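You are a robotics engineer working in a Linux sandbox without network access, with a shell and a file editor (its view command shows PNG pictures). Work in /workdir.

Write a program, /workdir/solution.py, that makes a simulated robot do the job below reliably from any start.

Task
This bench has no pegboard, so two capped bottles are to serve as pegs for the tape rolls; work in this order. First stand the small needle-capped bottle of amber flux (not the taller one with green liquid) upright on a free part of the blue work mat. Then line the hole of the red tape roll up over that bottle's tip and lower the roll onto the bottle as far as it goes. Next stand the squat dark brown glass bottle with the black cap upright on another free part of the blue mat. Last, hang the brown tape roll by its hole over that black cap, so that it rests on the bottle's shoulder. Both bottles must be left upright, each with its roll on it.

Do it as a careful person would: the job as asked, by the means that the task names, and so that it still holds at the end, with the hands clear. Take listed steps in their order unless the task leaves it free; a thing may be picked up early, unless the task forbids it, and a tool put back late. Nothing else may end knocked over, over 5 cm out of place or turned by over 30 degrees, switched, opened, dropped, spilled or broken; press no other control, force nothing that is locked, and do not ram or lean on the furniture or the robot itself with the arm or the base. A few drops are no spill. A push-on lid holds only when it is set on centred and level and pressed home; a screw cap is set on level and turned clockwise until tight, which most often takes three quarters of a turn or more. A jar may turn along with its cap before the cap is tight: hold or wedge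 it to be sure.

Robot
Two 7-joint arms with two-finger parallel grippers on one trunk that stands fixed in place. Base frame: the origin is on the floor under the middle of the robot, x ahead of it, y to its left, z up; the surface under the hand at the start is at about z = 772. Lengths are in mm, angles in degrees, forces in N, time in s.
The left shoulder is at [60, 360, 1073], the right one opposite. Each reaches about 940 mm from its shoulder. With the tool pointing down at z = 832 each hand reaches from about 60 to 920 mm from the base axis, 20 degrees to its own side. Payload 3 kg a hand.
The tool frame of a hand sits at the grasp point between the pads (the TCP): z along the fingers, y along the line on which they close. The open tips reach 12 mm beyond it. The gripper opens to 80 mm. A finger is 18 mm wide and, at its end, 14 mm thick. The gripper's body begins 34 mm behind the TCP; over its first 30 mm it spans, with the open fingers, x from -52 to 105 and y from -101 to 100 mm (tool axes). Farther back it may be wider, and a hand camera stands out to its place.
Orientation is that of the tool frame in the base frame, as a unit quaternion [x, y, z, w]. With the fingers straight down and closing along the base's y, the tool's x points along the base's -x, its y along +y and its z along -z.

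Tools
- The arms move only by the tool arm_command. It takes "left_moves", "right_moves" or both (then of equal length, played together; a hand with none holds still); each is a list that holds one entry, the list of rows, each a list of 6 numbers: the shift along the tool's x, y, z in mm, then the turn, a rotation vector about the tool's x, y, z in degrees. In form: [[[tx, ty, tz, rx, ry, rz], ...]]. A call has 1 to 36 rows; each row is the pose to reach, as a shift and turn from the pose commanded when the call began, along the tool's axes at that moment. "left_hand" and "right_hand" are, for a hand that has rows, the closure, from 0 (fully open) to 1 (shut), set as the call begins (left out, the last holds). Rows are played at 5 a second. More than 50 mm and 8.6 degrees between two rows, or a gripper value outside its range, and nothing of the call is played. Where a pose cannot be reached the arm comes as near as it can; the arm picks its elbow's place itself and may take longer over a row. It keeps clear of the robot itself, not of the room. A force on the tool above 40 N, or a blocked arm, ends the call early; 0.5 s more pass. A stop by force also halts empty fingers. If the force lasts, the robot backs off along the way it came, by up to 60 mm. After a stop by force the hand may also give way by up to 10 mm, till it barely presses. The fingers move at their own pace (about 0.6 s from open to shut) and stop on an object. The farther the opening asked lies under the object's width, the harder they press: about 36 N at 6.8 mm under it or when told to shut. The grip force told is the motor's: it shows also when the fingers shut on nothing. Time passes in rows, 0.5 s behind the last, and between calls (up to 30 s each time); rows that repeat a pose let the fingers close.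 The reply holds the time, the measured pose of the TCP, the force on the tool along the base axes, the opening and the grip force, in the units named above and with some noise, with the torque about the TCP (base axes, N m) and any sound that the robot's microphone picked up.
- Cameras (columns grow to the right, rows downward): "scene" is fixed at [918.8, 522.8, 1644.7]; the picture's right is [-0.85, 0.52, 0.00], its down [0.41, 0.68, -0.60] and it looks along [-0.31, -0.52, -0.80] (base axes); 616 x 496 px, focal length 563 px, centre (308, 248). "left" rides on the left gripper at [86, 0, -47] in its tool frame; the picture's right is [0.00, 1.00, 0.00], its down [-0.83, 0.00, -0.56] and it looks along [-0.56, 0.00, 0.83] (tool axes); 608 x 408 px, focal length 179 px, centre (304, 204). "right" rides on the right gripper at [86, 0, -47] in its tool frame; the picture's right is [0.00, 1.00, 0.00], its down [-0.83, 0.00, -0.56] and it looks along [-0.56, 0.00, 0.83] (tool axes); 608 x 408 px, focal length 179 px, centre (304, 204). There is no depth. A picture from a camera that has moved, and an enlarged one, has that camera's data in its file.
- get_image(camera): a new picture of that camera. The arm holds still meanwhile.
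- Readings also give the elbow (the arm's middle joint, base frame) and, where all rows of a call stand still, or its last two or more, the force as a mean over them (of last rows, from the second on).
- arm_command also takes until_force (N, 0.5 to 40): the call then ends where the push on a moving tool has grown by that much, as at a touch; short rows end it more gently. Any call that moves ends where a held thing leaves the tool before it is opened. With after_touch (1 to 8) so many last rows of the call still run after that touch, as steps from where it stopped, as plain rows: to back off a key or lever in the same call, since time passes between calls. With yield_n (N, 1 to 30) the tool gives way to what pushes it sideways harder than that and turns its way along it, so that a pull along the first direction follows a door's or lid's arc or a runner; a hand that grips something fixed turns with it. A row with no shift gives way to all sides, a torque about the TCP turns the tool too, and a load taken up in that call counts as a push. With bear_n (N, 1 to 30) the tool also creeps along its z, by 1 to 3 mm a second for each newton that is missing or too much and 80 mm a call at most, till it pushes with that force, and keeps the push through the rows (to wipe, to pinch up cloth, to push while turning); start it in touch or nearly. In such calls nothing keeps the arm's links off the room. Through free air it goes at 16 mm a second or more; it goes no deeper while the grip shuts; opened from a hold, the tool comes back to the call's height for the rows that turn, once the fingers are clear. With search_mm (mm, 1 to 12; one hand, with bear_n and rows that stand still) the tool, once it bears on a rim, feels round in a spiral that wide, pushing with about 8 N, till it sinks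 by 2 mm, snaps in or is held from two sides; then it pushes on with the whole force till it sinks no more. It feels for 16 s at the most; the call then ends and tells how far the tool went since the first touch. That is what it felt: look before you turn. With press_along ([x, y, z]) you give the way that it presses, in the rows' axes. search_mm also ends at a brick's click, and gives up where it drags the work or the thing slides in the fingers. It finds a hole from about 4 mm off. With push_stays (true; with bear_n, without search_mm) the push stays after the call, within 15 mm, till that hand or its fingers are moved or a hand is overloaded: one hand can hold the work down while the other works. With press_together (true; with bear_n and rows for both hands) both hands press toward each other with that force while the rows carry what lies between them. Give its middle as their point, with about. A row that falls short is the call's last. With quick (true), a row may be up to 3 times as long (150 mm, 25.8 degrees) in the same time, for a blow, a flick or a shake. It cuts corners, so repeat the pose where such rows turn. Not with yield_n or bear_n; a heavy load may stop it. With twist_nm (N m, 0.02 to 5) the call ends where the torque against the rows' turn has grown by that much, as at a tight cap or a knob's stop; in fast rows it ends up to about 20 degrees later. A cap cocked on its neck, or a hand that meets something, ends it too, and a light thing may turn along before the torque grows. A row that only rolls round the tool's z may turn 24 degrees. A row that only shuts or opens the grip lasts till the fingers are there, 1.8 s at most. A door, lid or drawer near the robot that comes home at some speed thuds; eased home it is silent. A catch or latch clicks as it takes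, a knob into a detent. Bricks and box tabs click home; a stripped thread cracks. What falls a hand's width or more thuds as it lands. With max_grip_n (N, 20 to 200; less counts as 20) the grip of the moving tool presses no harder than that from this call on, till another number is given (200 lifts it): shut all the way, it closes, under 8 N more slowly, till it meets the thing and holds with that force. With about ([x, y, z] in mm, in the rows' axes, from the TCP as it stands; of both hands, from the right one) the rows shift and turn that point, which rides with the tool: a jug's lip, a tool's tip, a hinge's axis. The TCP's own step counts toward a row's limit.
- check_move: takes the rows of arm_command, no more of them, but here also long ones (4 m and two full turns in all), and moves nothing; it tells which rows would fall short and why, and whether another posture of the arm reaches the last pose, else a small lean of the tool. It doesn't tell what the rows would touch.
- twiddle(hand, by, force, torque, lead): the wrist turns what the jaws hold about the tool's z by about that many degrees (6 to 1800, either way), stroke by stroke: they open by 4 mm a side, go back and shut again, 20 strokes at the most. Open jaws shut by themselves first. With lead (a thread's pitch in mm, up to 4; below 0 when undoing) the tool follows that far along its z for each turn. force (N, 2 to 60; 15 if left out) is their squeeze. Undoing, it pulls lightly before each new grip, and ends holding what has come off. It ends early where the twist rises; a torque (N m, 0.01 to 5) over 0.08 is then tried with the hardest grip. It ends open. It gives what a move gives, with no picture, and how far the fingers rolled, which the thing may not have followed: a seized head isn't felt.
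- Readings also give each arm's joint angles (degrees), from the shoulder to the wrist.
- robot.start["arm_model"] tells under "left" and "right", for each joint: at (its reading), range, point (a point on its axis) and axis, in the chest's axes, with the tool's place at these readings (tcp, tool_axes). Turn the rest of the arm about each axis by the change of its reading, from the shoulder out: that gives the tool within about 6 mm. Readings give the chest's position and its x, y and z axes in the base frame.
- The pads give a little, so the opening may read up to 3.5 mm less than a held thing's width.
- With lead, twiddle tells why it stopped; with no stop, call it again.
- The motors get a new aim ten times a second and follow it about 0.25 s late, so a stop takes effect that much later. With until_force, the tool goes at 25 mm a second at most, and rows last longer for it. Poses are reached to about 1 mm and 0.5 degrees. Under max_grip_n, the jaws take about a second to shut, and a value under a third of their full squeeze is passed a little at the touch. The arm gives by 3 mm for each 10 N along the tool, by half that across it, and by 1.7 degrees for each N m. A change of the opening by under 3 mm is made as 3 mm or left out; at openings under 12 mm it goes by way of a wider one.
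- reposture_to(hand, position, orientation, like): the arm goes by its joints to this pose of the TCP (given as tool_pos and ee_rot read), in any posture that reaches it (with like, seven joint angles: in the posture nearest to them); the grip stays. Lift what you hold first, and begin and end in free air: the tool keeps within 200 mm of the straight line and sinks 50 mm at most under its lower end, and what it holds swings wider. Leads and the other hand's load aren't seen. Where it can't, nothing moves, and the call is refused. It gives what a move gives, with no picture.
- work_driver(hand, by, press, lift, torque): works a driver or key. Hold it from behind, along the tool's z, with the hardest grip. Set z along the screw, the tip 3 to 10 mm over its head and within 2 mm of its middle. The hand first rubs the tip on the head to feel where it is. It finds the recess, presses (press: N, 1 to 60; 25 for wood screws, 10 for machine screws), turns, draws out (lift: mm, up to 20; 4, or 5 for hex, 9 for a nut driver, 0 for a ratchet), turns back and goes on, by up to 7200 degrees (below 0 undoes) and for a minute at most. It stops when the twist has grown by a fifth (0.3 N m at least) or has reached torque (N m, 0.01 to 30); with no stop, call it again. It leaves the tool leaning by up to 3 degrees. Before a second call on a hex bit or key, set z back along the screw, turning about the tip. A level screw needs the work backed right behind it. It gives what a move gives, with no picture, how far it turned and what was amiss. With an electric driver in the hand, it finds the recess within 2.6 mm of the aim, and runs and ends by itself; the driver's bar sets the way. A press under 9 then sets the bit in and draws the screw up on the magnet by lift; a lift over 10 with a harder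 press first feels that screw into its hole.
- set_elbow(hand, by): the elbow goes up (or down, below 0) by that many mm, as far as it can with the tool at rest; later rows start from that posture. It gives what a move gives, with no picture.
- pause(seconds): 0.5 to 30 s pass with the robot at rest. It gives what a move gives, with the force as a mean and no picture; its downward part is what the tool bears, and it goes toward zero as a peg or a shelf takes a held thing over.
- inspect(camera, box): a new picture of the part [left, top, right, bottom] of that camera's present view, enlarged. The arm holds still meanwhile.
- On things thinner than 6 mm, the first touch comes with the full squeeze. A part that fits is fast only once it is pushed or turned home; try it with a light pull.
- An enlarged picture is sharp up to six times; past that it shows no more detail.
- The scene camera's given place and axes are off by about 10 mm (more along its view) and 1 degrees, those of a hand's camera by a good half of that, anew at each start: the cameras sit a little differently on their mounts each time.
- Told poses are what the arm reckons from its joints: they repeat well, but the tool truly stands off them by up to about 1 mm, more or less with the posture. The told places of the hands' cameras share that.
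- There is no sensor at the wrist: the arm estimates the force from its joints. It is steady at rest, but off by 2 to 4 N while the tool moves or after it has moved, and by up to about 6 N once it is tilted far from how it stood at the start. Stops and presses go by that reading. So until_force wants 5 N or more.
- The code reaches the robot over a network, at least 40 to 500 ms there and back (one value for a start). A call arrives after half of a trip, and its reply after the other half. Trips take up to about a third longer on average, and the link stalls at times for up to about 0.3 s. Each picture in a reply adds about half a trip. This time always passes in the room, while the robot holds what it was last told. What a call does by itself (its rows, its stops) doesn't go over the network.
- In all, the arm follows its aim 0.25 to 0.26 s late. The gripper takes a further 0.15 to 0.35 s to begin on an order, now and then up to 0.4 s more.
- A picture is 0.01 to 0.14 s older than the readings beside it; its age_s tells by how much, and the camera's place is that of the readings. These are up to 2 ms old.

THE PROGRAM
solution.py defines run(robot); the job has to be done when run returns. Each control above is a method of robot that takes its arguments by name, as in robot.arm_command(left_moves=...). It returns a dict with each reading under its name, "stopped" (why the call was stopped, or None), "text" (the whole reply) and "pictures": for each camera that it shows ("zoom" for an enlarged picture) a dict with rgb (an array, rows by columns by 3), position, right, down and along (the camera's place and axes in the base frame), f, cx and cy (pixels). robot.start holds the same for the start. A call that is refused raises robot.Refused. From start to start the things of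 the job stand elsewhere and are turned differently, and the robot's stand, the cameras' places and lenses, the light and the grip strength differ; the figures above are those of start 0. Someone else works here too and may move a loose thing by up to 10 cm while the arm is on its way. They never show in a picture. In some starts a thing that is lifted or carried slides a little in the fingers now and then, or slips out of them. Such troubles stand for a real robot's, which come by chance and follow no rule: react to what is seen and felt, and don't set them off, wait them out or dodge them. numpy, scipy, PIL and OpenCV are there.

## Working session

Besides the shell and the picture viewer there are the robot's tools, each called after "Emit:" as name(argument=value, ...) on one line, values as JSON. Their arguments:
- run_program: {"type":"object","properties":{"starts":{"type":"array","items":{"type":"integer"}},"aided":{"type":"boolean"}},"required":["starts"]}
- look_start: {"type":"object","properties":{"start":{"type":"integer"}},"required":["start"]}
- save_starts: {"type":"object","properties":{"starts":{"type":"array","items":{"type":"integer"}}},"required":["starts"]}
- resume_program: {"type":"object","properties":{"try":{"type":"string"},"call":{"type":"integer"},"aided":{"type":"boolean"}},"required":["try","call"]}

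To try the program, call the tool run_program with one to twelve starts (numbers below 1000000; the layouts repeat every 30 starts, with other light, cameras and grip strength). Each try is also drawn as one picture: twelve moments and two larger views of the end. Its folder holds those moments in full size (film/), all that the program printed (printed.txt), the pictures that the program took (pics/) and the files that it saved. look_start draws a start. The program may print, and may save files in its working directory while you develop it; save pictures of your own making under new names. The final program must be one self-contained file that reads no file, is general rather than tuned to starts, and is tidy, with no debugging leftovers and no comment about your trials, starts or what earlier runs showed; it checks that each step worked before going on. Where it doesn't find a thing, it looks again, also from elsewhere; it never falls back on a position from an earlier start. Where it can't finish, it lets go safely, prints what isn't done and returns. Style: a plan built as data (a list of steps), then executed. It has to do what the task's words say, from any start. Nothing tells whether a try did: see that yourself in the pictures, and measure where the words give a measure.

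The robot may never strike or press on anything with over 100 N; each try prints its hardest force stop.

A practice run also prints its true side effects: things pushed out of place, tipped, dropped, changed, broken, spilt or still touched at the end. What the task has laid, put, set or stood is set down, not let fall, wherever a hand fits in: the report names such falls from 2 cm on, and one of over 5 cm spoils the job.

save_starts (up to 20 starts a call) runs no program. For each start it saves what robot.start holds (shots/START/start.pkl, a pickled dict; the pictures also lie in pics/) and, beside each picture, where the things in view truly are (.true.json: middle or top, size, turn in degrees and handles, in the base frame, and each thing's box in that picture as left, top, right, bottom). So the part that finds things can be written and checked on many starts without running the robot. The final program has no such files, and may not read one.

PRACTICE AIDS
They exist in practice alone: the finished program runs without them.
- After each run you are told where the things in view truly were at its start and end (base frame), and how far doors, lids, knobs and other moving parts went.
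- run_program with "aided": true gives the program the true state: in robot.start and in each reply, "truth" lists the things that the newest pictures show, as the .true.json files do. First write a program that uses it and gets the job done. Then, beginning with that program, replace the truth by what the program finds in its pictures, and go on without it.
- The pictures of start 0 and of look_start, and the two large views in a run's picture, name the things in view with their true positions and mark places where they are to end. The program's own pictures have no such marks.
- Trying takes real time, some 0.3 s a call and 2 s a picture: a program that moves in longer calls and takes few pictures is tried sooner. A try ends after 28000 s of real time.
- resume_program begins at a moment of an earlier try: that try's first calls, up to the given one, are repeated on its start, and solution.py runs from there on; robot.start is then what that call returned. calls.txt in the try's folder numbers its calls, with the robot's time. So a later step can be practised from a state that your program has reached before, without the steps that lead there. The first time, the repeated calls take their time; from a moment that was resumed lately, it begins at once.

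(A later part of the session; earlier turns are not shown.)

```bash
cd /workdir && cat p1_vision.py
```

```text
# ---------------------------------------------------------------- the things

@dataclass(frozen=True)
class Thing:
    """A round thing: slices (height, radius, next height, next radius, colour) from its foot up.

    Colours are relative to white; None stands for a printed label. A roll has a core and a hole.
    """
    name: str
    slices: tuple
    middle: float
    core: float = 0.0
    hole: float = 0.0

    @property
    def radius(self):
        return max(max(s[1], s[3]) for s in self.slices)

    @property
    def height(self):
        return self.slices[-1][2]

    @property
    def safe_tilt(self):
        """The tilt from which it surely falls back onto its foot."""
        return 0.65 * np.degrees(np.arctan2(self.slices[0][1], self.middle))

    def above(self, height):
        """The part of it that shows over something this high."""
        return replace(self, slices=tuple(s for s in self.slices if s[0] >= height))

    def below_middle(self, tilt):
        """How far its lowest point lies under its middle."""
        return self.middle * abs(np.cos(np.radians(tilt))) + self.radius * abs(np.sin(np.radians(tilt)))


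WHITE, AMBER, CORE, BORE = (0.92, 0.95, 0.97), (0.78, 0.56, 0.42), (0.8, 0.84, 0.88), (0.33, 0.34, 0.35)
GLASS, GLOSS, BLACK = (0.22, 0.17, 0.16), (0.35, 0.26, 0.22), (0.21, 0.21, 0.22)
FLUX = Thing("flux bottle", middle=24.5, slices=(
    (1, 10.4, 17, 10.4, AMBER), (17, 11.1, 30, 11.1, None), (30, 10.4, 34, 9.6, AMBER),
    (34, 9.6, 40.3, 6, AMBER), (40.3, 8.8, 52.3, 8.8, WHITE), (52.3, 6.6, 57.5, 6, WHITE),
    (57.5, 6, 59.3, 2.9, WHITE), (59.3, 2.9, 64.5, 1.8, WHITE), (64.5, 0.5, 78, 0.5, None)))
TETHER_TOP, TETHER_REACH = 32.0, 15.5
PRIMER = Thing("brown bottle", middle=15, slices=(
    (0, 12.8, 2.7, 15.4, GLASS), (2.7, 15.4, 17.5, 15.4, GLASS), (17.5, 15.4, 21, 13.1, GLASS),
    (21, 13.1, 24.3, 7.8, GLOSS), (24.3, 8, 37, 8, BLACK)))
GREEN_BOTTLE = Thing("green bottle", middle=40, slices=(
    (0, 13, 30, 13, (0.46, 0.9, 0.64)), (30, 13, 64, 10, None), (64, 8.8, 76, 8.8, WHITE),
    (76, 6.6, 88, 2, WHITE), (88, 0.5, 101, 0.5, None)))
RED_ROLL = Thing("red roll", middle=9, core=15.4, hole=13.35, slices=((0, 24, 18, 24, (0.77, 0.25, 0.23)),))
BROWN_ROLL = Thing("brown roll", middle=12, core=16.65, hole=14.5, slices=((0, 24, 24, 24, (0.43, 0.37, 0.31)),))


# ---------------------------------------------------------------- pictures

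class View:
    """A picture in colours relative to white, its camera, and which pixels the hand leaves clear."""

    def __init__(self, rgb, place, axes, focal, centre, clear):
        self.rgb, self.place, self.axes = rgb, place, axes
        self.focal, self.centre, self.clear = focal, centre, clear

    def project(self, points):
        v = (points - self.place) @ self.axes
        return self.centre + self.focal * v[..., :2] / np.maximum(v[..., 2:], 1)

    def pixels_per_mm(self, point):
        return self.focal / max((point - self.place) @ self.axes[:, 2], 1)

    def shrunk(self, factor):
        size = np.array(self.clear.shape[::-1]) // factor
        rgb, clear = (cv2.resize(a[:size[1] * factor, :size[0] * factor], size, interpolation=cv2.INTER_AREA)
                      for a in (self.rgb, self.clear))
        return View(rgb, self.place, self.axes, self.focal / factor, (self.centre + 0.5) / factor - 0.5, clear)


def sample(image, pixels):
    """The image's values at these pixels, and zero outside it."""
    flat = pixels.reshape(-1, pixels.shape[-2], 2).astype(np.float32)
    return cv2.remap(image, flat, None, cv2.INTER_LINEAR).reshape(pixels.shape[:-1] + image.shape[2:])


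def fill(image, polygon, value):
    cv2.fillConvexPoly(image, np.round(np.clip(polygon, -9999, 9999) * 16).astype(np.int32), value, shift=4)


def hull(pixels):
    return cv2.convexHull(pixels.astype(np.float32), returnPoints=False)[:, 0]


class Camera:
    """Turns the hand camera's pictures into views, correcting its mount and its colours."""

    def __init__(self):
        self.shift, self.turn, self.white = np.zeros(3), np.eye(3), np.full(3, 200.0)

    def view(self, picture, tcp, attitude, gap):
        told = Rotation.from_matrix(np.array([picture[k] for k in ("right", "down", "along")]).T).as_matrix()
        view = View((picture["rgb"] / self.white).astype(np.float32), picture["position"] + told @ self.shift,
                    told @ self.turn, picture["f"], np.array([picture["cx"], picture["cy"]]) - 0.5,
                    np.ones(picture["rgb"].shape[:2], np.float32))
        finger = np.array([(x, gap / 2 + y, z) for x in (-11, 11)
                           for y, z in ((0, 12), (15, 12), (0, -45), (32, -45))])
        palm = np.array([(x, y, z) for x, z in ((-52, -35), (20, -35), (20, -90)) for y in (-400, 400)])
        for part in (finger, finger * [1, -1, 1], palm):
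            pixels = view.project(tcp + part @ attitude.T)
            fill(view.clear, pixels[hull(pixels)], 0)
        return view

    def calibrate(self, views):
        """Finds the mount that makes the rays to matching features meet, and the colour of white."""
        sift = cv2.SIFT_create(contrastThreshold=0.02, enable_precise_upscale=True)
        rays, marks = [], []
        for view in views:
            grey = np.clip(view.rgb.mean(2) * 200, 0, 255).astype(np.uint8)
            points, mark = sift.detectAndCompute(grey, cv2.erode(view.clear, np.ones((21, 21))).astype(np.uint8))
            rays.append([(*(p.pt - view.centre) / view.focal, 1) for p in points])
            marks.append(mark)
        pairs = [(i, j, rays[i][a.queryIdx], rays[j][a.trainIdx]) for i in range(len(views)) for j in range(i)
                 for a, b in cv2.BFMatcher().knnMatch(marks[i], marks[j], k=2) if a.distance < 0.75 * b.distance]
        first, second, ray1, ray2 = map(np.array, zip(*pairs))
        axes, places = np.array([v.axes for v in views]), np.array([v.place for v in views])

        def misses(mount):
            turned = axes @ Rotation.from_rotvec(mount[3:], degrees=True).as_matrix()
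            moved = places + axes @ mount[:3]
            a, b = np.einsum("nij,nj->ni", turned[first], ray1), np.einsum("nij,nj->ni", turned[second], ray2)
            base = moved[first] - moved[second]
            slopes = np.c_[np.einsum("nij,ni->nj", turned[first], np.cross(base, b))[:, :2],
                           np.einsum("nij,ni->nj", turned[second], np.cross(base, a))[:, :2]]
            return views[0].focal * (a * np.cross(base, b)).sum(1) / np.linalg.norm(slopes, axis=1)

        mount = np.zeros(6)
        for scale in (3, 1, 0.4):
            mount = least_squares(misses, mount, loss="cauchy", f_scale=scale).x
        self.shift, self.turn = mount[:3], Rotation.from_rotvec(mount[3:], degrees=True).as_matrix()
        colours = np.concatenate([v.rgb[v.clear > 0] for v in views])
        self.white = self.white * np.median(colours[colours.min(1) > np.percentile(colours.min(1), 93)], axis=0)


# ---------------------------------------------------------------- matching a thing to pictures

CIRCLE = np.array([level(a)[:2] for a in range(0, 360, 6)])
QUARTER_TURN = np.array([[0, -1], [1, 0]])
VIVID = 2.5 * np.eye(3) - 0.5


class Face(NamedTuple):
    outline: np.ndarray
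    colour: tuple
    light: float
    seen_through_last: bool = False


def faces(thing, pose, view):
    """The thing's faces from far to near, as convex outlines in space."""
    sight = view.place - pose.centre
    eye = sight @ pose.axis + thing.middle
    toward = unit(sight - (sight @ pose.axis) * pose.axis + 1e-6)
    ring = CIRCLE @ np.array([toward, np.cross(pose.axis, toward)])

    def rim(height, radius):
        return pose.centre + (height - thing.middle) * pose.axis + radius * ring

    found = []
    for h0, r0, h1, r1, colour in sorted(thing.slices, key=lambda s: -abs(s[0] + s[2] - 2 * eye)):
        side = np.r_[rim(h0, r0), rim(h1, r1)]
        light = 0.65 + 0.35 * unit((h1 - h0) * toward + (r0 - r1) * pose.axis)[2]
        found.append(Face(side[hull(view.project(side))], colour, light))
        if not h0 < eye < h1:
            near, radius, far, sign = (h1, r1, h0, 1) if eye >= h1 else (h0, r0, h1, -1)
            light = 0.65 + 0.35 * sign * pose.axis[2]
            found.append(Face(rim(near, radius), colour, light))
            if thing.hole:
                found += [Face(rim(near, thing.core), CORE, light), Face(rim(near, thing.hole), BORE, 1),
                          Face(rim(far, thing.hole), None, 1, True)]
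    return found


def draw(found, view, zoom, margin):
    """Paints each face's number. Returns that drawing and the view's pixel at its corner."""
    outlines = [view.project(face.outline) for face in found]
    low = np.floor(np.concatenate(outlines).min(0)).astype(int) - margin
    size = np.ceil(np.concatenate(outlines).max(0)).astype(int) + margin + 1 - low
    drawing = np.zeros(np.minimum(size[::-1], 1500) * zoom, np.uint8)
    for number, (outline, face) in enumerate(zip(outlines, found), 1):
        layer = drawing.copy() if face.seen_through_last else drawing
        fill(layer, (outline - low + 0.5) * zoom - 0.5, number)
        if face.seen_through_last:
            drawing = np.where(drawing == number - 1, layer, drawing)
    return drawing, low


def likeness(thing, pose, view, offsets):
    """How much of the picture's variation the thing explains (0 to 1) at each offset from the pose.

    Its colours may differ somewhat from the expected ones, and its surroundings may have any one colour.
    """
    score = np.zeros(len(offsets))
    scale, spots = view.pixels_per_mm(pose.centre), view.project(pose.centre + offsets)
    shown = sample(view.clear, spots) > 0.5
    if scale > view.focal / 45 or not shown.any():
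        return score
    found = faces(thing, pose, view)
    border = max(2, round(3 * scale))
    drawing, low = draw(found, view, 3, border)
    colours = list({face.colour for face in found} - {None})
    shares = [[1] + [0] * len(colours) + [0]]
    shares += [[0] + [face.light * (face.colour == c) for c in colours] + [face.colour is None] for face in found]
    shares = cv2.resize(np.float32(shares)[drawing], None, fx=1 / 3, fy=1 / 3, interpolation=cv2.INTER_AREA)
    disc = cv2.getStructuringElement(cv2.MORPH_ELLIPSE, (2 * border + 1,) * 2)
    used = (cv2.dilate(1 - shares[..., 0], disc) > 0.5) & (shares[..., -1] < 0.2)
    shares = cv2.GaussianBlur(shares, (3, 3), 0.6)[used][:, :-1]

    pixels = (spots[shown] + low - view.project(pose.centre)).astype(np.float32)[:, None]
    pixels = pixels + np.argwhere(used)[:, ::-1].astype(np.float32)
    clear, rgb = sample(view.clear, pixels), cv2.transform(sample(view.rgb, pixels), VIVID)
    seen, count = rgb * clear[..., None], clear.sum(1) + 1e-3
    squares = np.einsum("snc,snc->s", seen, rgb)
    variation = squares - (seen.sum(1) ** 2).sum(1) / count

    stiffness = np.r_[0, (shares[:, 1:] ** 2).sum(0)] + 1e-3
    gram = clear @ (shares[:, :, None] * shares[:, None]).reshape(len(shares), -1)
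    inverse = np.linalg.inv(gram.reshape(len(clear), len(stiffness), -1) + np.diag(stiffness))
    rest, measured = np.inf, shares.T @ seen
    for gain in (0.6, 0.75, 0.9, 1.05, 1.2):
        expected = gain * np.array([(0, 0, 0)] + colours) @ VIVID
        pull = measured + stiffness[:, None] * expected
        rest = np.minimum(rest, squares + stiffness @ (expected ** 2).sum(1) - (pull * (inverse @ pull)).sum((1, 2)))
    score[shown] = np.maximum(1 - rest / variation.clip(1e-3), 0) * np.minimum(1, count / len(shares) / 0.8) ** 2
    return score


def scan(thing, view, guesses, offsets):
    """For each guessed pose, the offset at which the view is most like it: (likeness, pose), best first."""
    view = view.shrunk(max(1, round(view.pixels_per_mm(guesses[len(guesses) // 2].centre))))
    scores = [likeness(thing, guess, view, offsets) for guess in guesses]
    return sorted(((score.max(), Pose(guess.centre + offsets[score.argmax()], guess.axis))
                   for score, guess in zip(scores, guesses)), key=lambda entry: -entry[0])


def grid(reach, step):
    """Level offsets that fill a square."""
    line = np.arange(-(reach // step), reach // step + 1) * step
    return np.array([(x, y, 0.0) for x in line for y in line])


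def edges(thing, pose, view):
    """Points on the thing's plain edges, their normals in the picture and the colours on both sides (or NaN)."""
    found = faces(thing, pose, view)
    width = max(2.5, 0.7 * view.pixels_per_mm(pose.centre))
    drawing, low = draw(found, view, 1, int(width) + 2)
    shades = np.array([(np.nan,) * 3] + [np.multiply(f.colour or (np.nan,) * 3, f.light) for f in found])
    result = []
    for number, face in enumerate(found, 1):
        closed = np.r_[face.outline, face.outline[:1]]
        way = np.r_[0, np.cumsum(np.linalg.norm(np.diff(closed, axis=0), axis=1))]
        points, ahead = (np.array([np.interp(np.arange(0, way[-1]) + d, way, c, period=way[-1]) for c in closed.T]).T
                         for d in (0, 0.2))
        pixels = view.project(points)
        normals = unit((view.project(ahead) - pixels) @ QUARTER_TURN + 1e-9)
        normals *= np.sign(((pixels - pixels.mean(0)) * normals).sum(1))[:, None]
        deep, inner, outer, beyond = (
            drawing[tuple(np.clip(np.round(pixels + d * normals - low)[:, ::-1], 0, np.array(drawing.shape) - 1)
                          .astype(int).T)] for d in (-width, -1.5, 1.5, width))
        alike = np.abs(shades - shades[number]).max(1) < 0.3 * shades[number].max()
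        plain = (inner == number) & (outer < number) & ((deep == number) | alike[deep])
        plain &= ~(np.abs(shades[beyond] / shades[number] - 1).max(1) < 0.15)
        result.append((points[plain], normals[plain], np.stack([shades[inner], shades[beyond]], 1)[plain]))
    return [np.concatenate(part) for part in zip(*result)]


def edge_offsets(view, pixels, normals, sides, reach):
    """How far along each normal the picture's nearest edge of that kind lies, and its strength (0 to 1)."""
    steps, pitch = np.linspace(-reach - 3, reach + 3, 41, retstep=True)
    line = pixels[:, None] + steps[:, None] * normals[:, None]
    profile = sum(sample(view.rgb, line + d * (normals @ QUARTER_TURN)[:, None]) for d in (-1.5, 0, 1.5)) / 3
    sides = np.where(np.isnan(sides), np.stack([profile[:, :4].mean(1), profile[:, -4:].mean(1)], 1), sides)
    change = unit(np.diff(np.sqrt(sides + 0.02), axis=1) + 1e-6)
    slope = (np.gradient(np.sqrt(profile + 0.02), pitch, axis=1) * change).sum(2)
    slope = np.maximum(cv2.GaussianBlur(slope, (0, 1), 1 / pitch), 0)
    peaks = (slope[:, 1:-1] > slope[:, :-2]) & (slope[:, 1:-1] >= slope[:, 2:])
    best = (peaks * slope[:, 1:-1] * np.exp(-(steps[1:-1] / reach) ** 2)).argmax(1) + 1
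    before, top, after = (slope[np.arange(len(best)), best + d] for d in (-1, 0, 1))
    offset = steps[best] + pitch * np.clip((after - before) / (4 * top - 2 * (before + after) + 1e-9), -1, 1)
    return offset, peaks.any(1) * sample(view.clear, line).min(1) * top ** 2 / (top ** 2 + 0.012 ** 2)


def refine(thing, pose, view, spread, frame):
    """Moves the pose till the thing's edges lie on the picture's edges. Returns it and the share that do.

    spread: by how much its shift and turn along the frame's axes may be off.
    """
    prior, guess = np.kron(np.eye(2), frame.T) / np.r_[spread[:3], np.radians(spread[3:])][:, None], pose
    for reach in (2.5, 2.5, 1.5, 1.5, 1, 1, 0.6, 0.6, 0.4, 0.4):
        scale = view.pixels_per_mm(pose.centre)
        points, normals, sides = edges(thing, pose, view)
        shown = sample(view.clear, view.project(points)) > 0.99 if len(points) else []
        if np.sum(shown) < 40:
            return pose, 0.0
        points, normals, pixels = points[shown], normals[shown], view.project(points[shown])
        offsets, strengths = edge_offsets(view, pixels, normals, sides[shown], max(reach * scale, 1.5))
        slopes = np.array([((view.project(points + e / 100) - pixels) * normals).sum(1) * 100 for e in np.eye(3)]).T
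        rows = np.r_[prior, np.c_[slopes, np.cross(points - pose.centre, slopes)] / scale]
        misses = np.r_[prior @ np.r_[guess.centre - pose.centre, np.cross(pose.axis, guess.axis)], offsets / scale]
        weights = np.r_[np.ones(6), 4 * strengths / (1 + (2.5 * offsets / scale / reach) ** 2)]
        step = np.linalg.solve(rows.T * weights @ rows, rows.T * weights @ misses)
        pose = Pose(pose.centre + step[:3], Rotation.from_rotvec(step[3:]).apply(pose.axis))
    return pose, np.mean(strengths * (np.abs(offsets) < max(0.4 * scale, 1)))


def is_blue(rgb):
    red, green, blue = np.moveaxis(rgb, -1, 0)
    return (red < 0.55 * blue) & (green > 0.6 * blue) & (green < 1.05 * blue) & (blue > 0.4)


def tether_direction(pose, view):
    """The way from the flux bottle's axis to the cover on its tether, which shows white against the mat."""
    ways = np.array([level(a) for a in range(0, 360, 2)])
    rings = pose.centre + (TETHER_TOP - FLUX.middle) * UP + np.multiply.outer((13.0, 13.8, 14.6), ways)
    whiteness = sample(view.rgb, view.project(rings))[..., 0].mean(0)
    whiteness = sum(np.roll(whiteness, k) for k in range(-3, 4))
    return ways[whiteness.argmax()]


# ---------------------------------------------------------------- the bench

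class Bench:
    """A plan of the bench in cells: where the mat is bare, and where other things lie about."""
    CELL, CLUTTER_HEIGHT, SPACING, RIDGED_RIM = 4, 45, 2.5, 25

    def __init__(self, views):
        self.cells = (grid(440, self.CELL) + [600, 0, BENCH_Z]).reshape(221, 221, 3)
        pixels = [view.project(self.cells) for view in views]
        weights = np.array([sample(v.clear, p) / np.linalg.norm(self.cells - v.place, axis=2) ** 4
                            for v, p in zip(views, pixels)])[..., None]
        rgb = (np.array([sample(v.rgb, p) for v, p in zip(views, pixels)]) * weights).sum(0) / (weights.sum(0) + 1e-20)
        self.bare = is_blue(rgb)
        ratio = (rgb + 0.01) / np.median(rgb[~self.bare & (self.cells[..., 0] < 600) & (rgb.sum(2) > 0)], axis=0)
        table = (ratio.max(2) < 1.25 * ratio.min(2)) & (np.abs(np.log(ratio.mean(2))) < 0.5)
        self.clutter = cv2.morphologyEx(np.uint8(~self.bare & ~table), cv2.MORPH_OPEN, np.ones((4, 4)))
        count, labels = cv2.connectedComponents(cv2.morphologyEx(np.uint8(self.bare), cv2.MORPH_OPEN, np.ones((3, 3))))
        sizes = np.bincount(labels.ravel())[1:]
        self.mat = np.zeros(labels.shape, np.uint8)
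        if count > 1:
            cv2.fillConvexPoly(self.mat, cv2.convexHull(cv2.findNonZero(np.uint8(labels == 1 + sizes.argmax()))), 1)

    def index(self, points):
        cell = np.round((points - self.cells[0, 0])[..., :2] / self.CELL).astype(int)
        return tuple(np.moveaxis(np.clip(cell, 0, len(self.cells) - 1), -1, 0))

    def on_mat(self, pose, radius):
        return self.mat[self.index(pose.centre + radius * np.c_[CIRCLE, np.zeros(len(CIRCLE))])].all()

    def heights(self, poses):
        """How high things reach in each cell, with these things among them."""
        heights = BENCH_Z - 20 + (self.CLUTTER_HEIGHT + 20.0) * self.clutter
        for thing, pose in poses.items():
            for height in np.arange(0, thing.height + 1, 4.0):
                point = pose.centre + (height - thing.middle) * pose.axis
                top = point[2] + 4 + thing.radius * np.sin(np.radians(pose.tilt))
                heights = np.maximum(heights, top * (apart(self.cells, point) < thing.radius + 8))
        return heights

    def free_spot(self, poses, shoulder, leave_room):
        """A roomy bare spot in easy reach, toward the mat's flat middle; the far one of two if another follows."""
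        bare, inside = (cv2.distanceTransform(np.uint8(a), cv2.DIST_L2, 5) * self.CELL for a in (self.bare, self.mat))
        room = np.minimum(bare, inside - self.RIDGED_RIM)
        for pose in poses.values():
            room = np.minimum(room, apart(self.cells, pose.centre) / self.SPACING)
        usable = (room > 25) & (apart(self.cells, shoulder) < 840)
        if not usable.any():
            raise Setback("no free part of the mat is to be seen")
        spots, room = self.cells[usable], np.minimum(room[usable], 50)
        reach = apart(spots, shoulder)
        effort = 0.02 * reach + 0.08 * apart(spots, spots.mean(0))
        if not leave_room:
            return spots[(room - effort).argmax()]
        pairs = np.minimum(np.minimum.outer(room, room), apart(spots[:, None], spots) / self.SPACING)
        pair = list(np.unravel_index((pairs - np.add.outer(effort, effort)).argmax(), pairs.shape))
        return spots[pair][reach[pair].argmax()]
```

```bash
cd /workdir && cat p2_motion.py dbg.py rep.py lv.py ed.py; ls runs
```

```text
# ---------------------------------------------------------------- the arm

def attitude(heading, lean):
    """The tool's axes with the fingers down, its camera's side toward the heading and raised by the lean."""
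    return Rotation.from_euler("ZY", (heading, -lean), degrees=True).as_matrix() * [1, -1, -1]


def hand_points(opening):
    """Points on those sides of the fingers, the gripper and the wrist that can come lowest, in the tool's axes."""
    fingers = [(x, side * (opening / 2 + y), z) for x in (-9, 9) for side in (-1, 1)
               for y, z in ((0, 12), (7, 12), (14, 12), (0, -10), (20, -10))]
    body = [(x, y, z) for y in range(-100, 101, 10) for x, z in [(x, -34) for x in range(-52, 53, 8)] + [(-52, -64)]]
    camera = [(x, y, -34) for x in range(57, 106, 8) for y in range(-30, 31, 10)]
    wrist = [(*(55 * way), z) for way in CIRCLE[::4] for z in range(-80, -240, -20)]
    return np.array(fingers + body + camera + wrist, float)


def depth_below_tcp(lean):
    return -(hand_points(0) @ attitude(0, lean)[2]).min()


class Arm:
    """One arm, moved by the place of its TCP, its heading and its lean."""

    def __init__(self, robot, side):
        self.robot, self.side, self.reply = robot, side, robot.start
        model, chest = robot.start["arm_model"][side], np.array(robot.start["chest axes"]).T
        origin = np.array(robot.start["chest position"])
        self.home, self.limits = np.array(model["at"]), np.array(model["range"])
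        self.pivots, self.pins = model["point"] @ chest.T + origin, unit(model["axis"] @ chest.T)
        self.home_tcp, self.home_axes = chest @ model["tcp"] + origin, chest @ np.array(model["tool_axes"]).T
        self.heading, self.barred = -180.0, []
        self.take_reading()

    @property
    def gap(self):
        return self.reply[self.side + "_finger_gap"]

    def measured(self):
        return (np.array(self.reply[self.side + "_tool_pos"]),
                Rotation.from_quat(self.reply[self.side + "_ee_rot"]).as_matrix())

    def take_reading(self):
        """Goes on from where the tool is, rather than from where it was sent."""
        self.position, self.axes = self.measured()
        self.heading += (heading_of(self.axes[:, 1]) + 90 - self.heading + 180) % 360 - 180
        self.lean = np.degrees(np.arctan2(self.axes[2, 0], -self.axes[2, 2]))

    def bearing(self, position):
        return heading_of(position - self.pivots[0])

    def joints_for(self, position, heading, lean):
        """The joint angles that reach this pose with the elbow up, or None."""
        bearing, goal, free = self.bearing(position), attitude(heading, lean), [0, 1, 3, 4, 5, 6]
        joints = np.array([bearing, 45, 0, 100, 0, 35, bearing - heading - 180])
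        for _ in range(40):
            turn, shift, pivots, pins = np.eye(3), np.zeros(3), [], []
            turns = Rotation.from_rotvec(self.pins * np.radians(joints - self.home)[:, None]).as_matrix()
            for own, pivot, pin in zip(turns, self.pivots, self.pins):
                pivots.append(turn @ pivot + shift)
                pins.append(turn @ pin)
                shift, turn = shift + turn @ (pivot - own @ pivot), turn @ own
            tcp = turn @ self.home_tcp + shift
            miss = np.r_[position - tcp, 200 * Rotation.from_matrix(goal @ (turn @ self.home_axes).T).as_rotvec()]
            if miss @ miss < 0.5:
                return joints
            slopes = np.c_[np.cross(pins, tcp - pivots), 200 * np.array(pins)].T[:, free]
            step = np.degrees(np.linalg.solve(slopes.T @ slopes + 20 * np.eye(6), slopes.T @ miss))
            joints[free] += step * min(1, 20 / np.abs(step).max())
            joints[3] = max(joints[3], 28)
        return None

    def room_beside_other_arm(self, position, heading, lean):
        """How far the arm, seen from above as a line from shoulder to wrist, stays from the other shoulder."""
        wrist = position - np.linalg.norm(self.home_tcp - self.pivots[5]) * attitude(heading, lean)[:, 2]
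        return apart(np.linspace(self.pivots[0], wrist, 30), self.pivots[0] * [1, -1, 1]).min()

    def strain(self, position, heading, lean):
        """How near this pose takes the arm to its limits or to the other arm: 0 if easy, inf if beyond them."""
        room = self.room_beside_other_arm(position, heading, lean)
        if room < 175 or any(np.linalg.norm(position - p) < 40 and abs(heading - h) < 25 for p, h in self.barred):
            return np.inf
        joints = self.joints_for(position, heading, lean)
        if joints is None:
            return np.inf
        margin = min((joints - self.limits[:, 0]).min(), (self.limits[:, 1] - joints).min(), joints[3] - 24)
        excess = np.maximum([20 - margin, 25 - joints[5], abs(joints[4]) - 60, 220 - room], 0)
        return excess @ [1, 0.3, 0.3, 0.3] if margin > 3 else np.inf

    def order(self, control, **arguments):
        try:
            self.reply = control(**arguments)
        except self.robot.Refused as refusal:
            raise Setback(f"a move was refused: {refusal}") from refusal

    def go(self, position, heading=None, lean=None, step=40, rest=1, opening=None, **options):
        """Moves in a straight line, `step` mm a row. Returns whether a touch that was asked for ended it."""
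        start = np.r_[self.position, self.heading, self.lean]
        end = np.r_[position, self.heading if heading is None else heading, self.lean if lean is None else lean]
        way, turn = (end - start)[:3], np.abs(end - start)[3:].sum()
        count = int(np.ceil(max(np.linalg.norm(way) / step, turn / min(step, 7.5), 1)))
        path = list(np.linspace(start, end, count + 1)[1:]) + [end] * rest
        if opening is not None:
            options[self.side + "_hand"] = 1 - opening / 80
        for first in range(0, len(path), 20):
            part = path[first:first + 20]
            turns = Rotation.from_matrix([self.axes.T @ attitude(*pose[3:]) for pose in part]).as_rotvec(degrees=True)
            rows = np.c_[(np.array(part)[:, :3] - self.position) @ self.axes, turns].tolist()
            self.order(self.robot.arm_command, **{self.side + "_moves": [rows]}, **options)
            stopped, reached, pose = self.reply["stopped"], self.measured()[0], part[-1]
            touched = bool(stopped) and "until_force" in options and "changed by as much" in stopped
            if touched:
                pose = start + (end - start) * np.clip((reached - start[:3]) @ way / max(way @ way, 0.01), 0, 1)
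            elif stopped or np.abs(reached - pose[:3]).max() > 4:
                self.take_reading()
                if not stopped:
                    self.barred.append((end[:3], end[3]))
                raise Setback(stopped or "the arm fell short of a pose")
            self.position, (self.heading, self.lean), self.axes = pose[:3], pose[3:], attitude(*pose[3:])
            if touched:
                return True
        return False

    def swing(self, position, heading, lean):
        """Goes by the joints to a pose in free air, into the posture with the elbow up."""
        joints = self.joints_for(position, heading, lean)
        self.barred.append((position, heading))
        if joints is None:
            raise Setback("a pose is out of reach")
        self.order(self.robot.reposture_to, hand=self.side, position=position.tolist(), like=joints.tolist(),
                   orientation=Rotation.from_matrix(attitude(heading, lean)).as_quat().tolist())
        self.heading = heading
        self.take_reading()
        if self.reply["stopped"]:
            raise Setback(self.reply["stopped"])
        self.barred.pop()




# ======== debugging (not part of the final program)
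import pickle, time, traceback
LOG=[]; TRUTH={}; TXT=open('dbg.txt','w')
NM={'flux bottle':'flux bottle','double sided tape roll':'red roll','primer bottle':'brown bottle','heat tape roll':'brown roll'}
np.set_printoptions(precision=1,suppress=True,linewidth=200)
def NOTE(kind,me,*a):
    arm=me.arm; t=arm.reply['time_s']
    if kind=='fit':
        th,pose,sup,sc=a; T=TRUTH.get(th.name)
        s=f"fit {th.name} {pose.centre} tilt {pose.tilt:.1f} sup {sup:.2f} like {sc:.2f}"+(f" err {pose.centre-T['centre']} ttilt {T['tilt']}" if T else '')
        LOG[-1].setdefault('fits',[]).append((th.name,tuple(pose),sup,sc))
    else: s=kind+' '+' '.join(map(str,a))
    print(f"{t:.0f} [{len(LOG)-1}] h{arm.heading:.0f} l{arm.lean:.0f} {s}",file=TXT,flush=True)
    if kind=='thread': print(a[0],round(a[1][2]),end=', ')
    if kind=='down': print(f"{t:.0f}",s)
class Spy:
    def __init__(s,r): s.r=r; s.start=r.start; s.Refused=r.Refused
    def __getattr__(s,n):
        def f(**k):
            o=getattr(s.r,n)(**k)
            for t in o.get('truth') or []:
                if t['name'] in NM: TRUTH[NM[t['name']]]=t
            if n not in('inspect','get_image'): print(f"   {n} t{o['time_s']} {o['right_tool_pos']} gap {o['right_finger_gap']} F {o['right_wrist_force']} q {np.round(o['right_joint angles']).astype(int)} {(o['stopped'] or '')[:200]} {o.get('sound') or ''}",file=TXT,flush=True)
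            return o
        return f
_pic=Eyes.picture
def _picture(self,*a):
    v=_pic(self,*a); LOG.append(dict(shot=self.shot,cam=dict(self.camera.__dict__),truth=dict(TRUTH),t=self.arm.reply['time_s'])); return v
Eyes.picture=_picture
_run=run
def run(robot):
    t=time.time()
    try: _run(Spy(robot))
    except Exception: print(traceback.format_exc()[-900:])
    finally:
        pickle.dump(LOG,open('log.pkl','wb')); print('pics',len(LOG),'real',round(time.time()-t),[(k[:7],v['centre'],v['tilt']) for k,v in TRUTH.items()])
import sys,re
for d in sys.argv[1:]:
    print('==',d); last=None
    for l in open(f'runs/{d}/dbg.txt'):
        if l.startswith('   '):
            if 'stopped' in l and 'changed by as' not in l: print('   ',re.sub(r' F .*?\] q \[.*?\]','',l.strip())[:150])
        elif re.search(r' (step|grasp|carry|floor) ',l): print(re.sub(r'(\d\.\d)\d+',r'\1',l.strip())[:110])
import sys,pickle
exec(open('body.py').read())
def NOTE(*a): pass
from mont import mont
np.set_printoptions(precision=1,suppress=True,linewidth=200)
TH={t.name:t for t in (FLUX,PRIMER,GREEN_BOTTLE,RED_ROLL,BROWN_ROLL)}
def load(d):
    L=pickle.load(open(f'runs/{d}/log.pkl','rb'))
    for l in L:
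        c=Camera(); c.__dict__=L[min(5,len(L)-1)]['cam']; l['view']=c.view(*l['shot'])
    return L
def show(l,best=True):
    v=l['view']; im=np.clip(v.rgb*200*(0.75+0.25*v.clear[...,None]),0,255).astype(np.uint8)
    F=l.get('fits',[])
    for n,p,s,k in sorted(F,key=lambda f:-f[2]-f[3]/2)[:1]:
        for u in v.project(edges(TH[n],Pose(*p),v)[0]): cv2.circle(im,tuple(np.round(u*16).astype(int)),14,(0,255,0),-1,shift=4)
    return im
if __name__=='__main__':
    ims=[];labs=[]
    for a in sys.argv[1:]:
        d,ks=a.split(':'); L=load(d)
        for k in ks.split(','): ims.append(show(L[int(k)])); labs.append(f'{d} {k}')
    mont(ims,'v/a.png',3,0.85,labs)
class F:
    def __init__(s,p): s.p=p; s.s=open(p).read()
    def sub(s,a,b):
        assert s.s.count(a)==1,(a,s.s.count(a)); s.s=s.s.replace(a,b); return s
    def between(s,a,b,new):
        i=s.s.index(a); j=s.s.index(b,i) if b else len(s.s); s.s=s.s[:i]+new+s.s[j:]; return s
    def save(s): open(s.p,'w').write(s.s)
003_start0
004_start0
005_start0
006_start0
007_start1
007_start2
007_start3
007_start4
007_start5
007_start6
007_start7
007_start8
008_start3
009_start7
010_start1
011_start1
012_start1
013_start1
014_start1
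014_start2
015_start1
016_start2
016_start3
016_start4
016_start6
017_start2
018_start2
019_start4
020_start3
020_start4
020_start5
020_start7
020_start8
020_start9
021_start3
021_start5
021_start9
022_start10
022_start11
022_start12
022_start13
022_start14
022_start15
023_start13
023_start14
023_start15
023_start16
024_start15
024_start16
024_start17
024_start18
```

```bash
cd /workdir && python3 rep.py 024_start15; cat runs/024_start15/printed.txt | head -30; grep -n "floor\|down" runs/024_start1[5678]/dbg.txt | cut -c1-160
```

```text
== 024_start15
20 [4] h-30 l35 step stand the flux bottle on the mat
20 [4] h-30 l35 grasp 75.9 [878.4 -40.3 816. ] 6.2 45
62 [7] h6 l45 carry [640. 212. 765.] 3.8 0 [592.5 212.3 840.8  -0.4  44.8]
82 [10] h-0 l43 floor 760.3
86 [11] h-0 l43 step hang the red roll on the flux bottle
86 [11] h-0 l43 grasp 8.9 [446.  183.6 782. ] -50.6 40
95 [13] h-51 l40 grasp 10.5 [441.3 184.9 778.3] -50.2 40
100 [16] h-50 l40 grasp 5.3 [503.3 242.5 778.1] -36.5 40
111 [16] h-50 l40 step hang the red roll on the flux bottle
111 [16] h-50 l40 grasp 5.3 [503.3 242.5 778.1] -36.5 40
123 [19] h-37 l40 carry [640.3 212.9 760.4] 11.7 0 [593.9 200.8 866.7  14.6  40.4]
159 [24] h25 l41 step stand the brown bottle on the mat
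159 [24] h25 l41 grasp 4.5 [ 412.  -146.7  782. ] -58.7 15
176 [27] h-59 l15 carry [636.   88.  760.4] 1.4 0 [591.3  93.6 803.3  -7.1  15.2]
192 [30] h-7 l14 floor 760.3
196 [31] h-7 l14 step hang the brown roll on the brown bottle
196 [31] h-7 l14 grasp 2.5 [353.4  -4.  784. ] -24.4 20
214 [34] h-24 l20 carry [635.6  88.2 780.4] 0.7 0 [590.9  93.7 827.3  -7.1  20. ]
234 [38] h-7 l20 step hang the brown roll on the brown bottle
234 [38] h-7 l20 grasp 3.2 [641.5  92.3 798.9] -52.1 20
250 [41] h-52 l20 carry [635.9  88.3 780.4] 1.3 0 [591.8  93.8 827.6  -7.1  21.2]
hang the red roll on the flux bottle: the arm fell short of a pose
hang the red roll on the flux bottle: the arm fell short of a pose
(0, 0) 36, (10, 0) 4, 155 down [0.2 0.4 3.9]
230 down [0.3 0.4 2.9]
267 down [-0.2  1.4  6.2]
pics 48 real 1083 [('flux bo', [639.0, 213.0, 787.0], 0), ('red rol', [638.0, 211.0, 772.0], 0), ('brown b', [635.0, 88.0, 778.0], 0), ('brown r', [638.0, 92.0, 792.0], 16)]
runs/024_start15/dbg.txt:35:82 [10] h-0 l43 floor 760.3668953362771
runs/024_start15/dbg.txt:87:155 [22] h25 l41 down [0.2 0.4 3.9]
runs/024_start15/dbg.txt:114:192 [30] h-7 l14 floor 760.3668953362771
runs/024_start15/dbg.txt:141:230 [37] h-7 l20 down [0.3 0.4 2.9]
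runs/024_start15/dbg.txt:174:267 [44] h-7 l21 down [-0.2  1.4  6.2]
runs/024_start16/dbg.txt:35:84 [10] h-0 l45 floor 759.0251192549044
runs/024_start16/dbg.txt:86:159 [17] h29 l40 down [0.4 0.1 4.4]
runs/024_start16/dbg.txt:113:198 [25] h-7 l15 floor 759.0251192549044
runs/024_start16/dbg.txt:140:235 [32] h-7 l20 down [-0.1  0.3  2.5]
runs/024_start17/dbg.txt:35:83 [10] h-0 l42 floor 757.5703759566869
runs/024_start17/dbg.txt:79:144 [19] h5 l43 down [-0.7  0.3  5.2]
runs/024_start17/dbg.txt:106:181 [27] h-7 l15 floor 757.5703759566869
runs/024_start17/dbg.txt:133:218 [34] h-7 l20 down [ 0.1 -0.6  3.9]
runs/024_start18/dbg.txt:35:78 [10] h0 l41 floor 759.559779124763
runs/024_start18/dbg.txt:78:135 [17] h20 l40 down [ 0.5 -0.4  5.3]
runs/024_start18/dbg.txt:105:168 [25] h-7 l14 floor 759.559779124763
runs/024_start18/dbg.txt:132:201 [32] h-8 l20 down [-0.3  0.3  3.3]
```

```bash
cd /workdir && awk '/ step hang the brown/{f=1} f' runs/024_start15/dbg.txt | cut -c1-220 | head -120
```

```text
196 [31] h-7 l14 step hang the brown roll on the brown bottle
196 [31] h-7 l14 grasp 2.5881945695317645 [353.4  -4.  784. ] -24.490258661338764 20
   arm_command t198.6 [607.6, 92.1, 891.3] gap 55.3 F [0.2, -0.2, -0.1] q [  26   38   18   96  -32   42 -111]  
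   arm_command t200.2 [607.6, 90.9, 944.8] gap 55.3 F [-0.4, 0.0, -0.1] q [  24   33   20   95  -29   47 -114]  
   reposture_to t202.6 [303.5, 18.8, 934.1] gap 55.3 F [0.5, -0.8, -1.4] q [ 53  -3   9 146 -31  41 -70]  
203 [32] h-24 l20 fit brown roll [351.9  -5.5 771.2] tilt 0.0 sup 0.97 like 0.94 err [ 0.9 -0.5 -0.8] ttilt 0
   arm_command t205.5 [333.2, 4.5, 834.6] gap 80.1 F [0.8, -0.7, -0.3] q [ 50  12   5 144 -48  28 -57]  
206 [33] h-24 l20 fit brown roll [351.7  -5.2 771.7] tilt 0.0 sup 0.82 like 0.92 err [ 0.7 -0.2 -0.3] ttilt 0
   arm_command t210.2 [352.0, -5.2, 778.4] gap 80.1 F [1.1, 0.1, 2.0] q [ 50  22   0 140 -60  22 -48]  
210 [34] h-24 l20 fit brown roll [352.   -5.1 772.5] tilt 0.0 sup 0.66 like 0.69 err [ 1.  -0.1  0.5] ttilt 0
   arm_command t213.6 [351.9, -5.2, 778.4] gap 46.4 F [1.1, 0.1, 2.0] q [ 50  22   0 140 -60  22 -48]  
214 [34] h-24 l20 carry [635.6  88.2 780.4] 0.7480542085762072 0 [590.9  93.7 827.3  -7.1  20. ]
   arm_command t215.1 [352.0, -5.1, 809.1] gap 46.4 F [0.4, 0.1, 0.2] q [ 49  17   2 142 -54  25 -54]  
   arm_command t218.3 [591.8, 92.4, 826.8] gap 46.4 F [-0.3, 0.1, 0.1] q [  34   41    8  100  -40   32 -100]  
218 [35] h-7 l20 fit brown roll [591.7  92.2 820.7] tilt 0.2 sup 0.93 like 0.37 err [ 0.7  0.2 -0.3] ttilt 0
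218 [36] h-7 l20 fit brown bottle [635.9  88.3 777.8] tilt 0.0 sup 0.85 like 0.95 err [ 0.9 -0.7 -0.2] ttilt 0
   arm_command t221.1 [636.5, 87.7, 826.8] gap 46.4 F [0.6, -1.6, -0.6] q [  31   45    9   92  -38   34 -105]  
221 [37] h-7 l20 fit brown roll [636.1  87.3 820.8] tilt 0.1 sup 0.93 like 0.27 err [ 0.1 -0.7 -0.2] ttilt 0
   arm_command t222.8 [636.4, 87.8, 826.9] gap 46.4 F [0.7, -1.5, -0.5] q [  31   45    9   92  -38   34 -105]  
   arm_command t224.2 [636.5, 88.2, 814.1] gap 46.4 F [0.0, -0.9, -0.1] q [  32   47    9   91  -39   33 -105]  
   arm_command t226.2 [636.7, 89.2, 803.5] gap 46.4 F [0.8, -2.4, 0.1] q [  32   48    8   91  -39   33 -104]  
   arm_command t228.4 [636.4, 89.3, 801.4] gap 46.4 F [-0.6, -1.1, -0.1] q [  32   48    8   90  -40   33 -104] stopped in row 7 (right hand): the force on the tool changed by as much as was asked; the commanded pose now
   arm_command t230.1 [636.6, 89.1, 801.3] gap 46.4 F [-0.6, 0.0, 0.1] q [  32   48    8   91  -39   32 -104] stopped in row 5 (right hand): the force on the tool changed by as much as was asked; the commanded pose now l
230 [37] h-7 l20 down [0.3 0.4 2.9]
   arm_command t232.3 [636.6, 89.1, 801.3] gap 72.4 F [-0.8, 0.0, 0.0] q [  32   48    8   91  -39   32 -104]  
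   arm_command t234.5 [613.0, 91.6, 867.3] gap 72.4 F [0.5, -0.4, 0.9] q [  31   39   11   97  -38   36 -104]  
234 [38] h-7 l20 fit brown roll [640.3  92.1 792. ] tilt 10.4 sup 0.71 like 0.91 err [ 1.3  1.1 -1. ] ttilt 18
234 [38] h-7 l20 step hang the brown roll on the brown bottle
234 [38] h-7 l20 grasp 3.2 [641.5  92.3 798.9] -52.1194101852555 20
   arm_command t236.9 [597.7, 93.2, 909.7] gap 72.4 F [0.4, -0.2, -0.4] q [  31   33   13  100  -36   39 -105]  
   arm_command t238.3 [597.7, 93.2, 945.5] gap 72.4 F [1.3, -0.2, -0.9] q [  30   30   14  100  -34   42 -108]  
   reposture_to t240.2 [607.8, 135.3, 948.5] gap 72.4 F [-0.9, 0.8, -0.5] q [ 46  44   1  72 -22  69 -72]  
240 [39] h-52 l20 fit brown roll [639.3  90.7 791.9] tilt 17.9 sup 0.93 like 0.95 err [ 0.3 -0.3 -1.1] ttilt 18
   arm_command t242.4 [628.1, 107.1, 855.1] gap 80.1 F [1.7, 0.5, -0.8] q [ 43  50   1  76 -24  59 -71]  
242 [40] h-52 l20 fit brown roll [639.3  90.7 792.5] tilt 18.0 sup 0.92 like 0.94 err [ 0.3 -0.3 -0.5] ttilt 18
   arm_command t246.3 [640.6, 91.1, 799.5] gap 80.1 F [-0.6, -0.4, 0.9] q [ 42  55   0  75 -25  54 -71]  
246 [41] h-52 l20 fit brown roll [639.2  91.  793.3] tilt 18.2 sup 0.93 like 0.87 err [0.2 0.  0.3] ttilt 18
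   arm_command t249.7 [640.5, 91.1, 799.4] gap 51.0 F [-0.7, -0.5, 1.0] q [ 42  55   0  75 -25  54 -71]  
250 [41] h-52 l20 carry [635.9  88.3 780.4] 1.3032291919475592 0 [591.8  93.8 827.6  -7.1  21.2]
   arm_command t251.4 [640.8, 90.9, 838.8] gap 51.0 F [0.3, 2.1, -0.7] q [ 41  51   1  76 -24  57 -72]  
   arm_command t253.9 [591.7, 94.6, 840.3] gap 51.0 F [0.4, 0.2, -0.1] q [  36   39    6  100  -39   32 -100]  
254 [42] h-7 l21 fit brown roll [591.3  94.  834. ] tilt 11.2 sup 0.46 like 0.28 err [ 0.3 -0.   0. ] ttilt 17
254 [42] h-7 l21 fit brown roll [585.6  93.2 819.7] tilt 33.1 sup 0.16 like 0.11 err [ -5.4  -0.8 -14.3] ttilt 17
254 [42] h-7 l21 fit brown roll [589.8  94.1 825.9] tilt 29.6 sup 0.13 like 0.24 err [-1.2  0.1 -8.1] ttilt 17
254 [42] h-7 l21 fit brown roll [587.9  93.  827.3] tilt 21.9 sup 0.17 like 0.16 err [-3.1 -1.  -6.7] ttilt 17
254 [43] h-7 l21 fit brown bottle [636.4  88.3 777.7] tilt 0.0 sup 0.86 like 0.95 err [ 1.4 -0.7 -0.3] ttilt 0
   arm_command t257.1 [637.2, 88.4, 841.0] gap 51.0 F [0.6, -0.4, -0.6] q [  34   44    6   93  -36   33 -107]  
257 [44] h-7 l21 fit brown roll [636.4  87.9 834.9] tilt 11.0 sup 0.43 like 0.18 err [ 0.4 -0.1 -0.1] ttilt 17
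257 [44] h-7 l21 fit brown roll [640.7  88.2 837.5] tilt 22.9 sup 0.18 like 0.06 err [4.7 0.2 2.5] ttilt 17
257 [44] h-7 l21 fit brown roll [636.   88.7 834.1] tilt 17.4 sup 0.24 like 0.09 err [ 0.   0.7 -0.9] ttilt 17
257 [44] h-7 l21 fit brown roll [637.4  87.5 835. ] tilt 12.1 sup 0.31 like 0.13 err [ 1.4 -0.5 -0. ] ttilt 17
   arm_command t259.2 [637.1, 88.5, 841.0] gap 51.0 F [0.6, -0.4, -0.6] q [  34   44    6   93  -36   33 -107]  
   arm_command t261.2 [637.9, 88.0, 815.0] gap 51.0 F [0.1, 0.2, 0.0] q [  35   46    5   92  -37   31 -105]  
   arm_command t263.2 [636.0, 89.3, 805.3] gap 51.0 F [0.0, 0.0, 4.0] q [  35   48    4   92  -37   30 -104]  
   arm_command t265.2 [636.5, 89.6, 804.8] gap 50.8 F [0.2, -1.1, 2.0] q [  35   48    4   92  -38   31 -104] stopped in row 6 (right hand): the force on the tool changed by as much as was asked; the commanded pose now l
   arm_command t267.3 [636.8, 89.6, 804.8] gap 50.8 F [0.6, 0.3, 0.2] q [  35   48    4   91  -38   31 -104] stopped in row 6 (right hand): the force on the tool changed by as much as was asked; the commanded pose now li
267 [44] h-7 l21 down [-0.2  1.4  6.2]
   arm_command t269.5 [636.0, 89.1, 804.8] gap 71.9 F [0.6, -0.9, 0.9] q [  35   48    5   91  -37   32 -105]  
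   arm_command t271.7 [611.3, 92.2, 870.0] gap 71.9 F [-0.8, -1.2, 1.0] q [  35   38    7   98  -36   35 -105]  
272 [45] h-7 l21 fit brown roll [638.9  93.4 790.9] tilt 7.1 sup 0.59 like 0.82 err [ 0.9  1.4 -1.1] ttilt 16
272 [46] h-7 l21 fit red roll [638.9 211.2 772.2] tilt 0.6 sup 0.76 like 0.67 err [0.9 0.2 0.2] ttilt 0
272 [47] h-7 l21 fit flux bottle [640.7 212.2 788.1] tilt 0.0 sup 0.66 like 0.47 err [ 1.7 -0.8  1.1] ttilt 0
   arm_command t274.9 [595.2, 95.3, 912.0] gap 71.9 F [0.8, -0.7, -0.7] q [  35   32    9  100  -34   38 -106]  
   arm_command t276.3 [595.1, 95.4, 944.9] gap 71.9 F [0.3, -1.7, 0.0] q [  34   30   10  100  -33   42 -108]  
```

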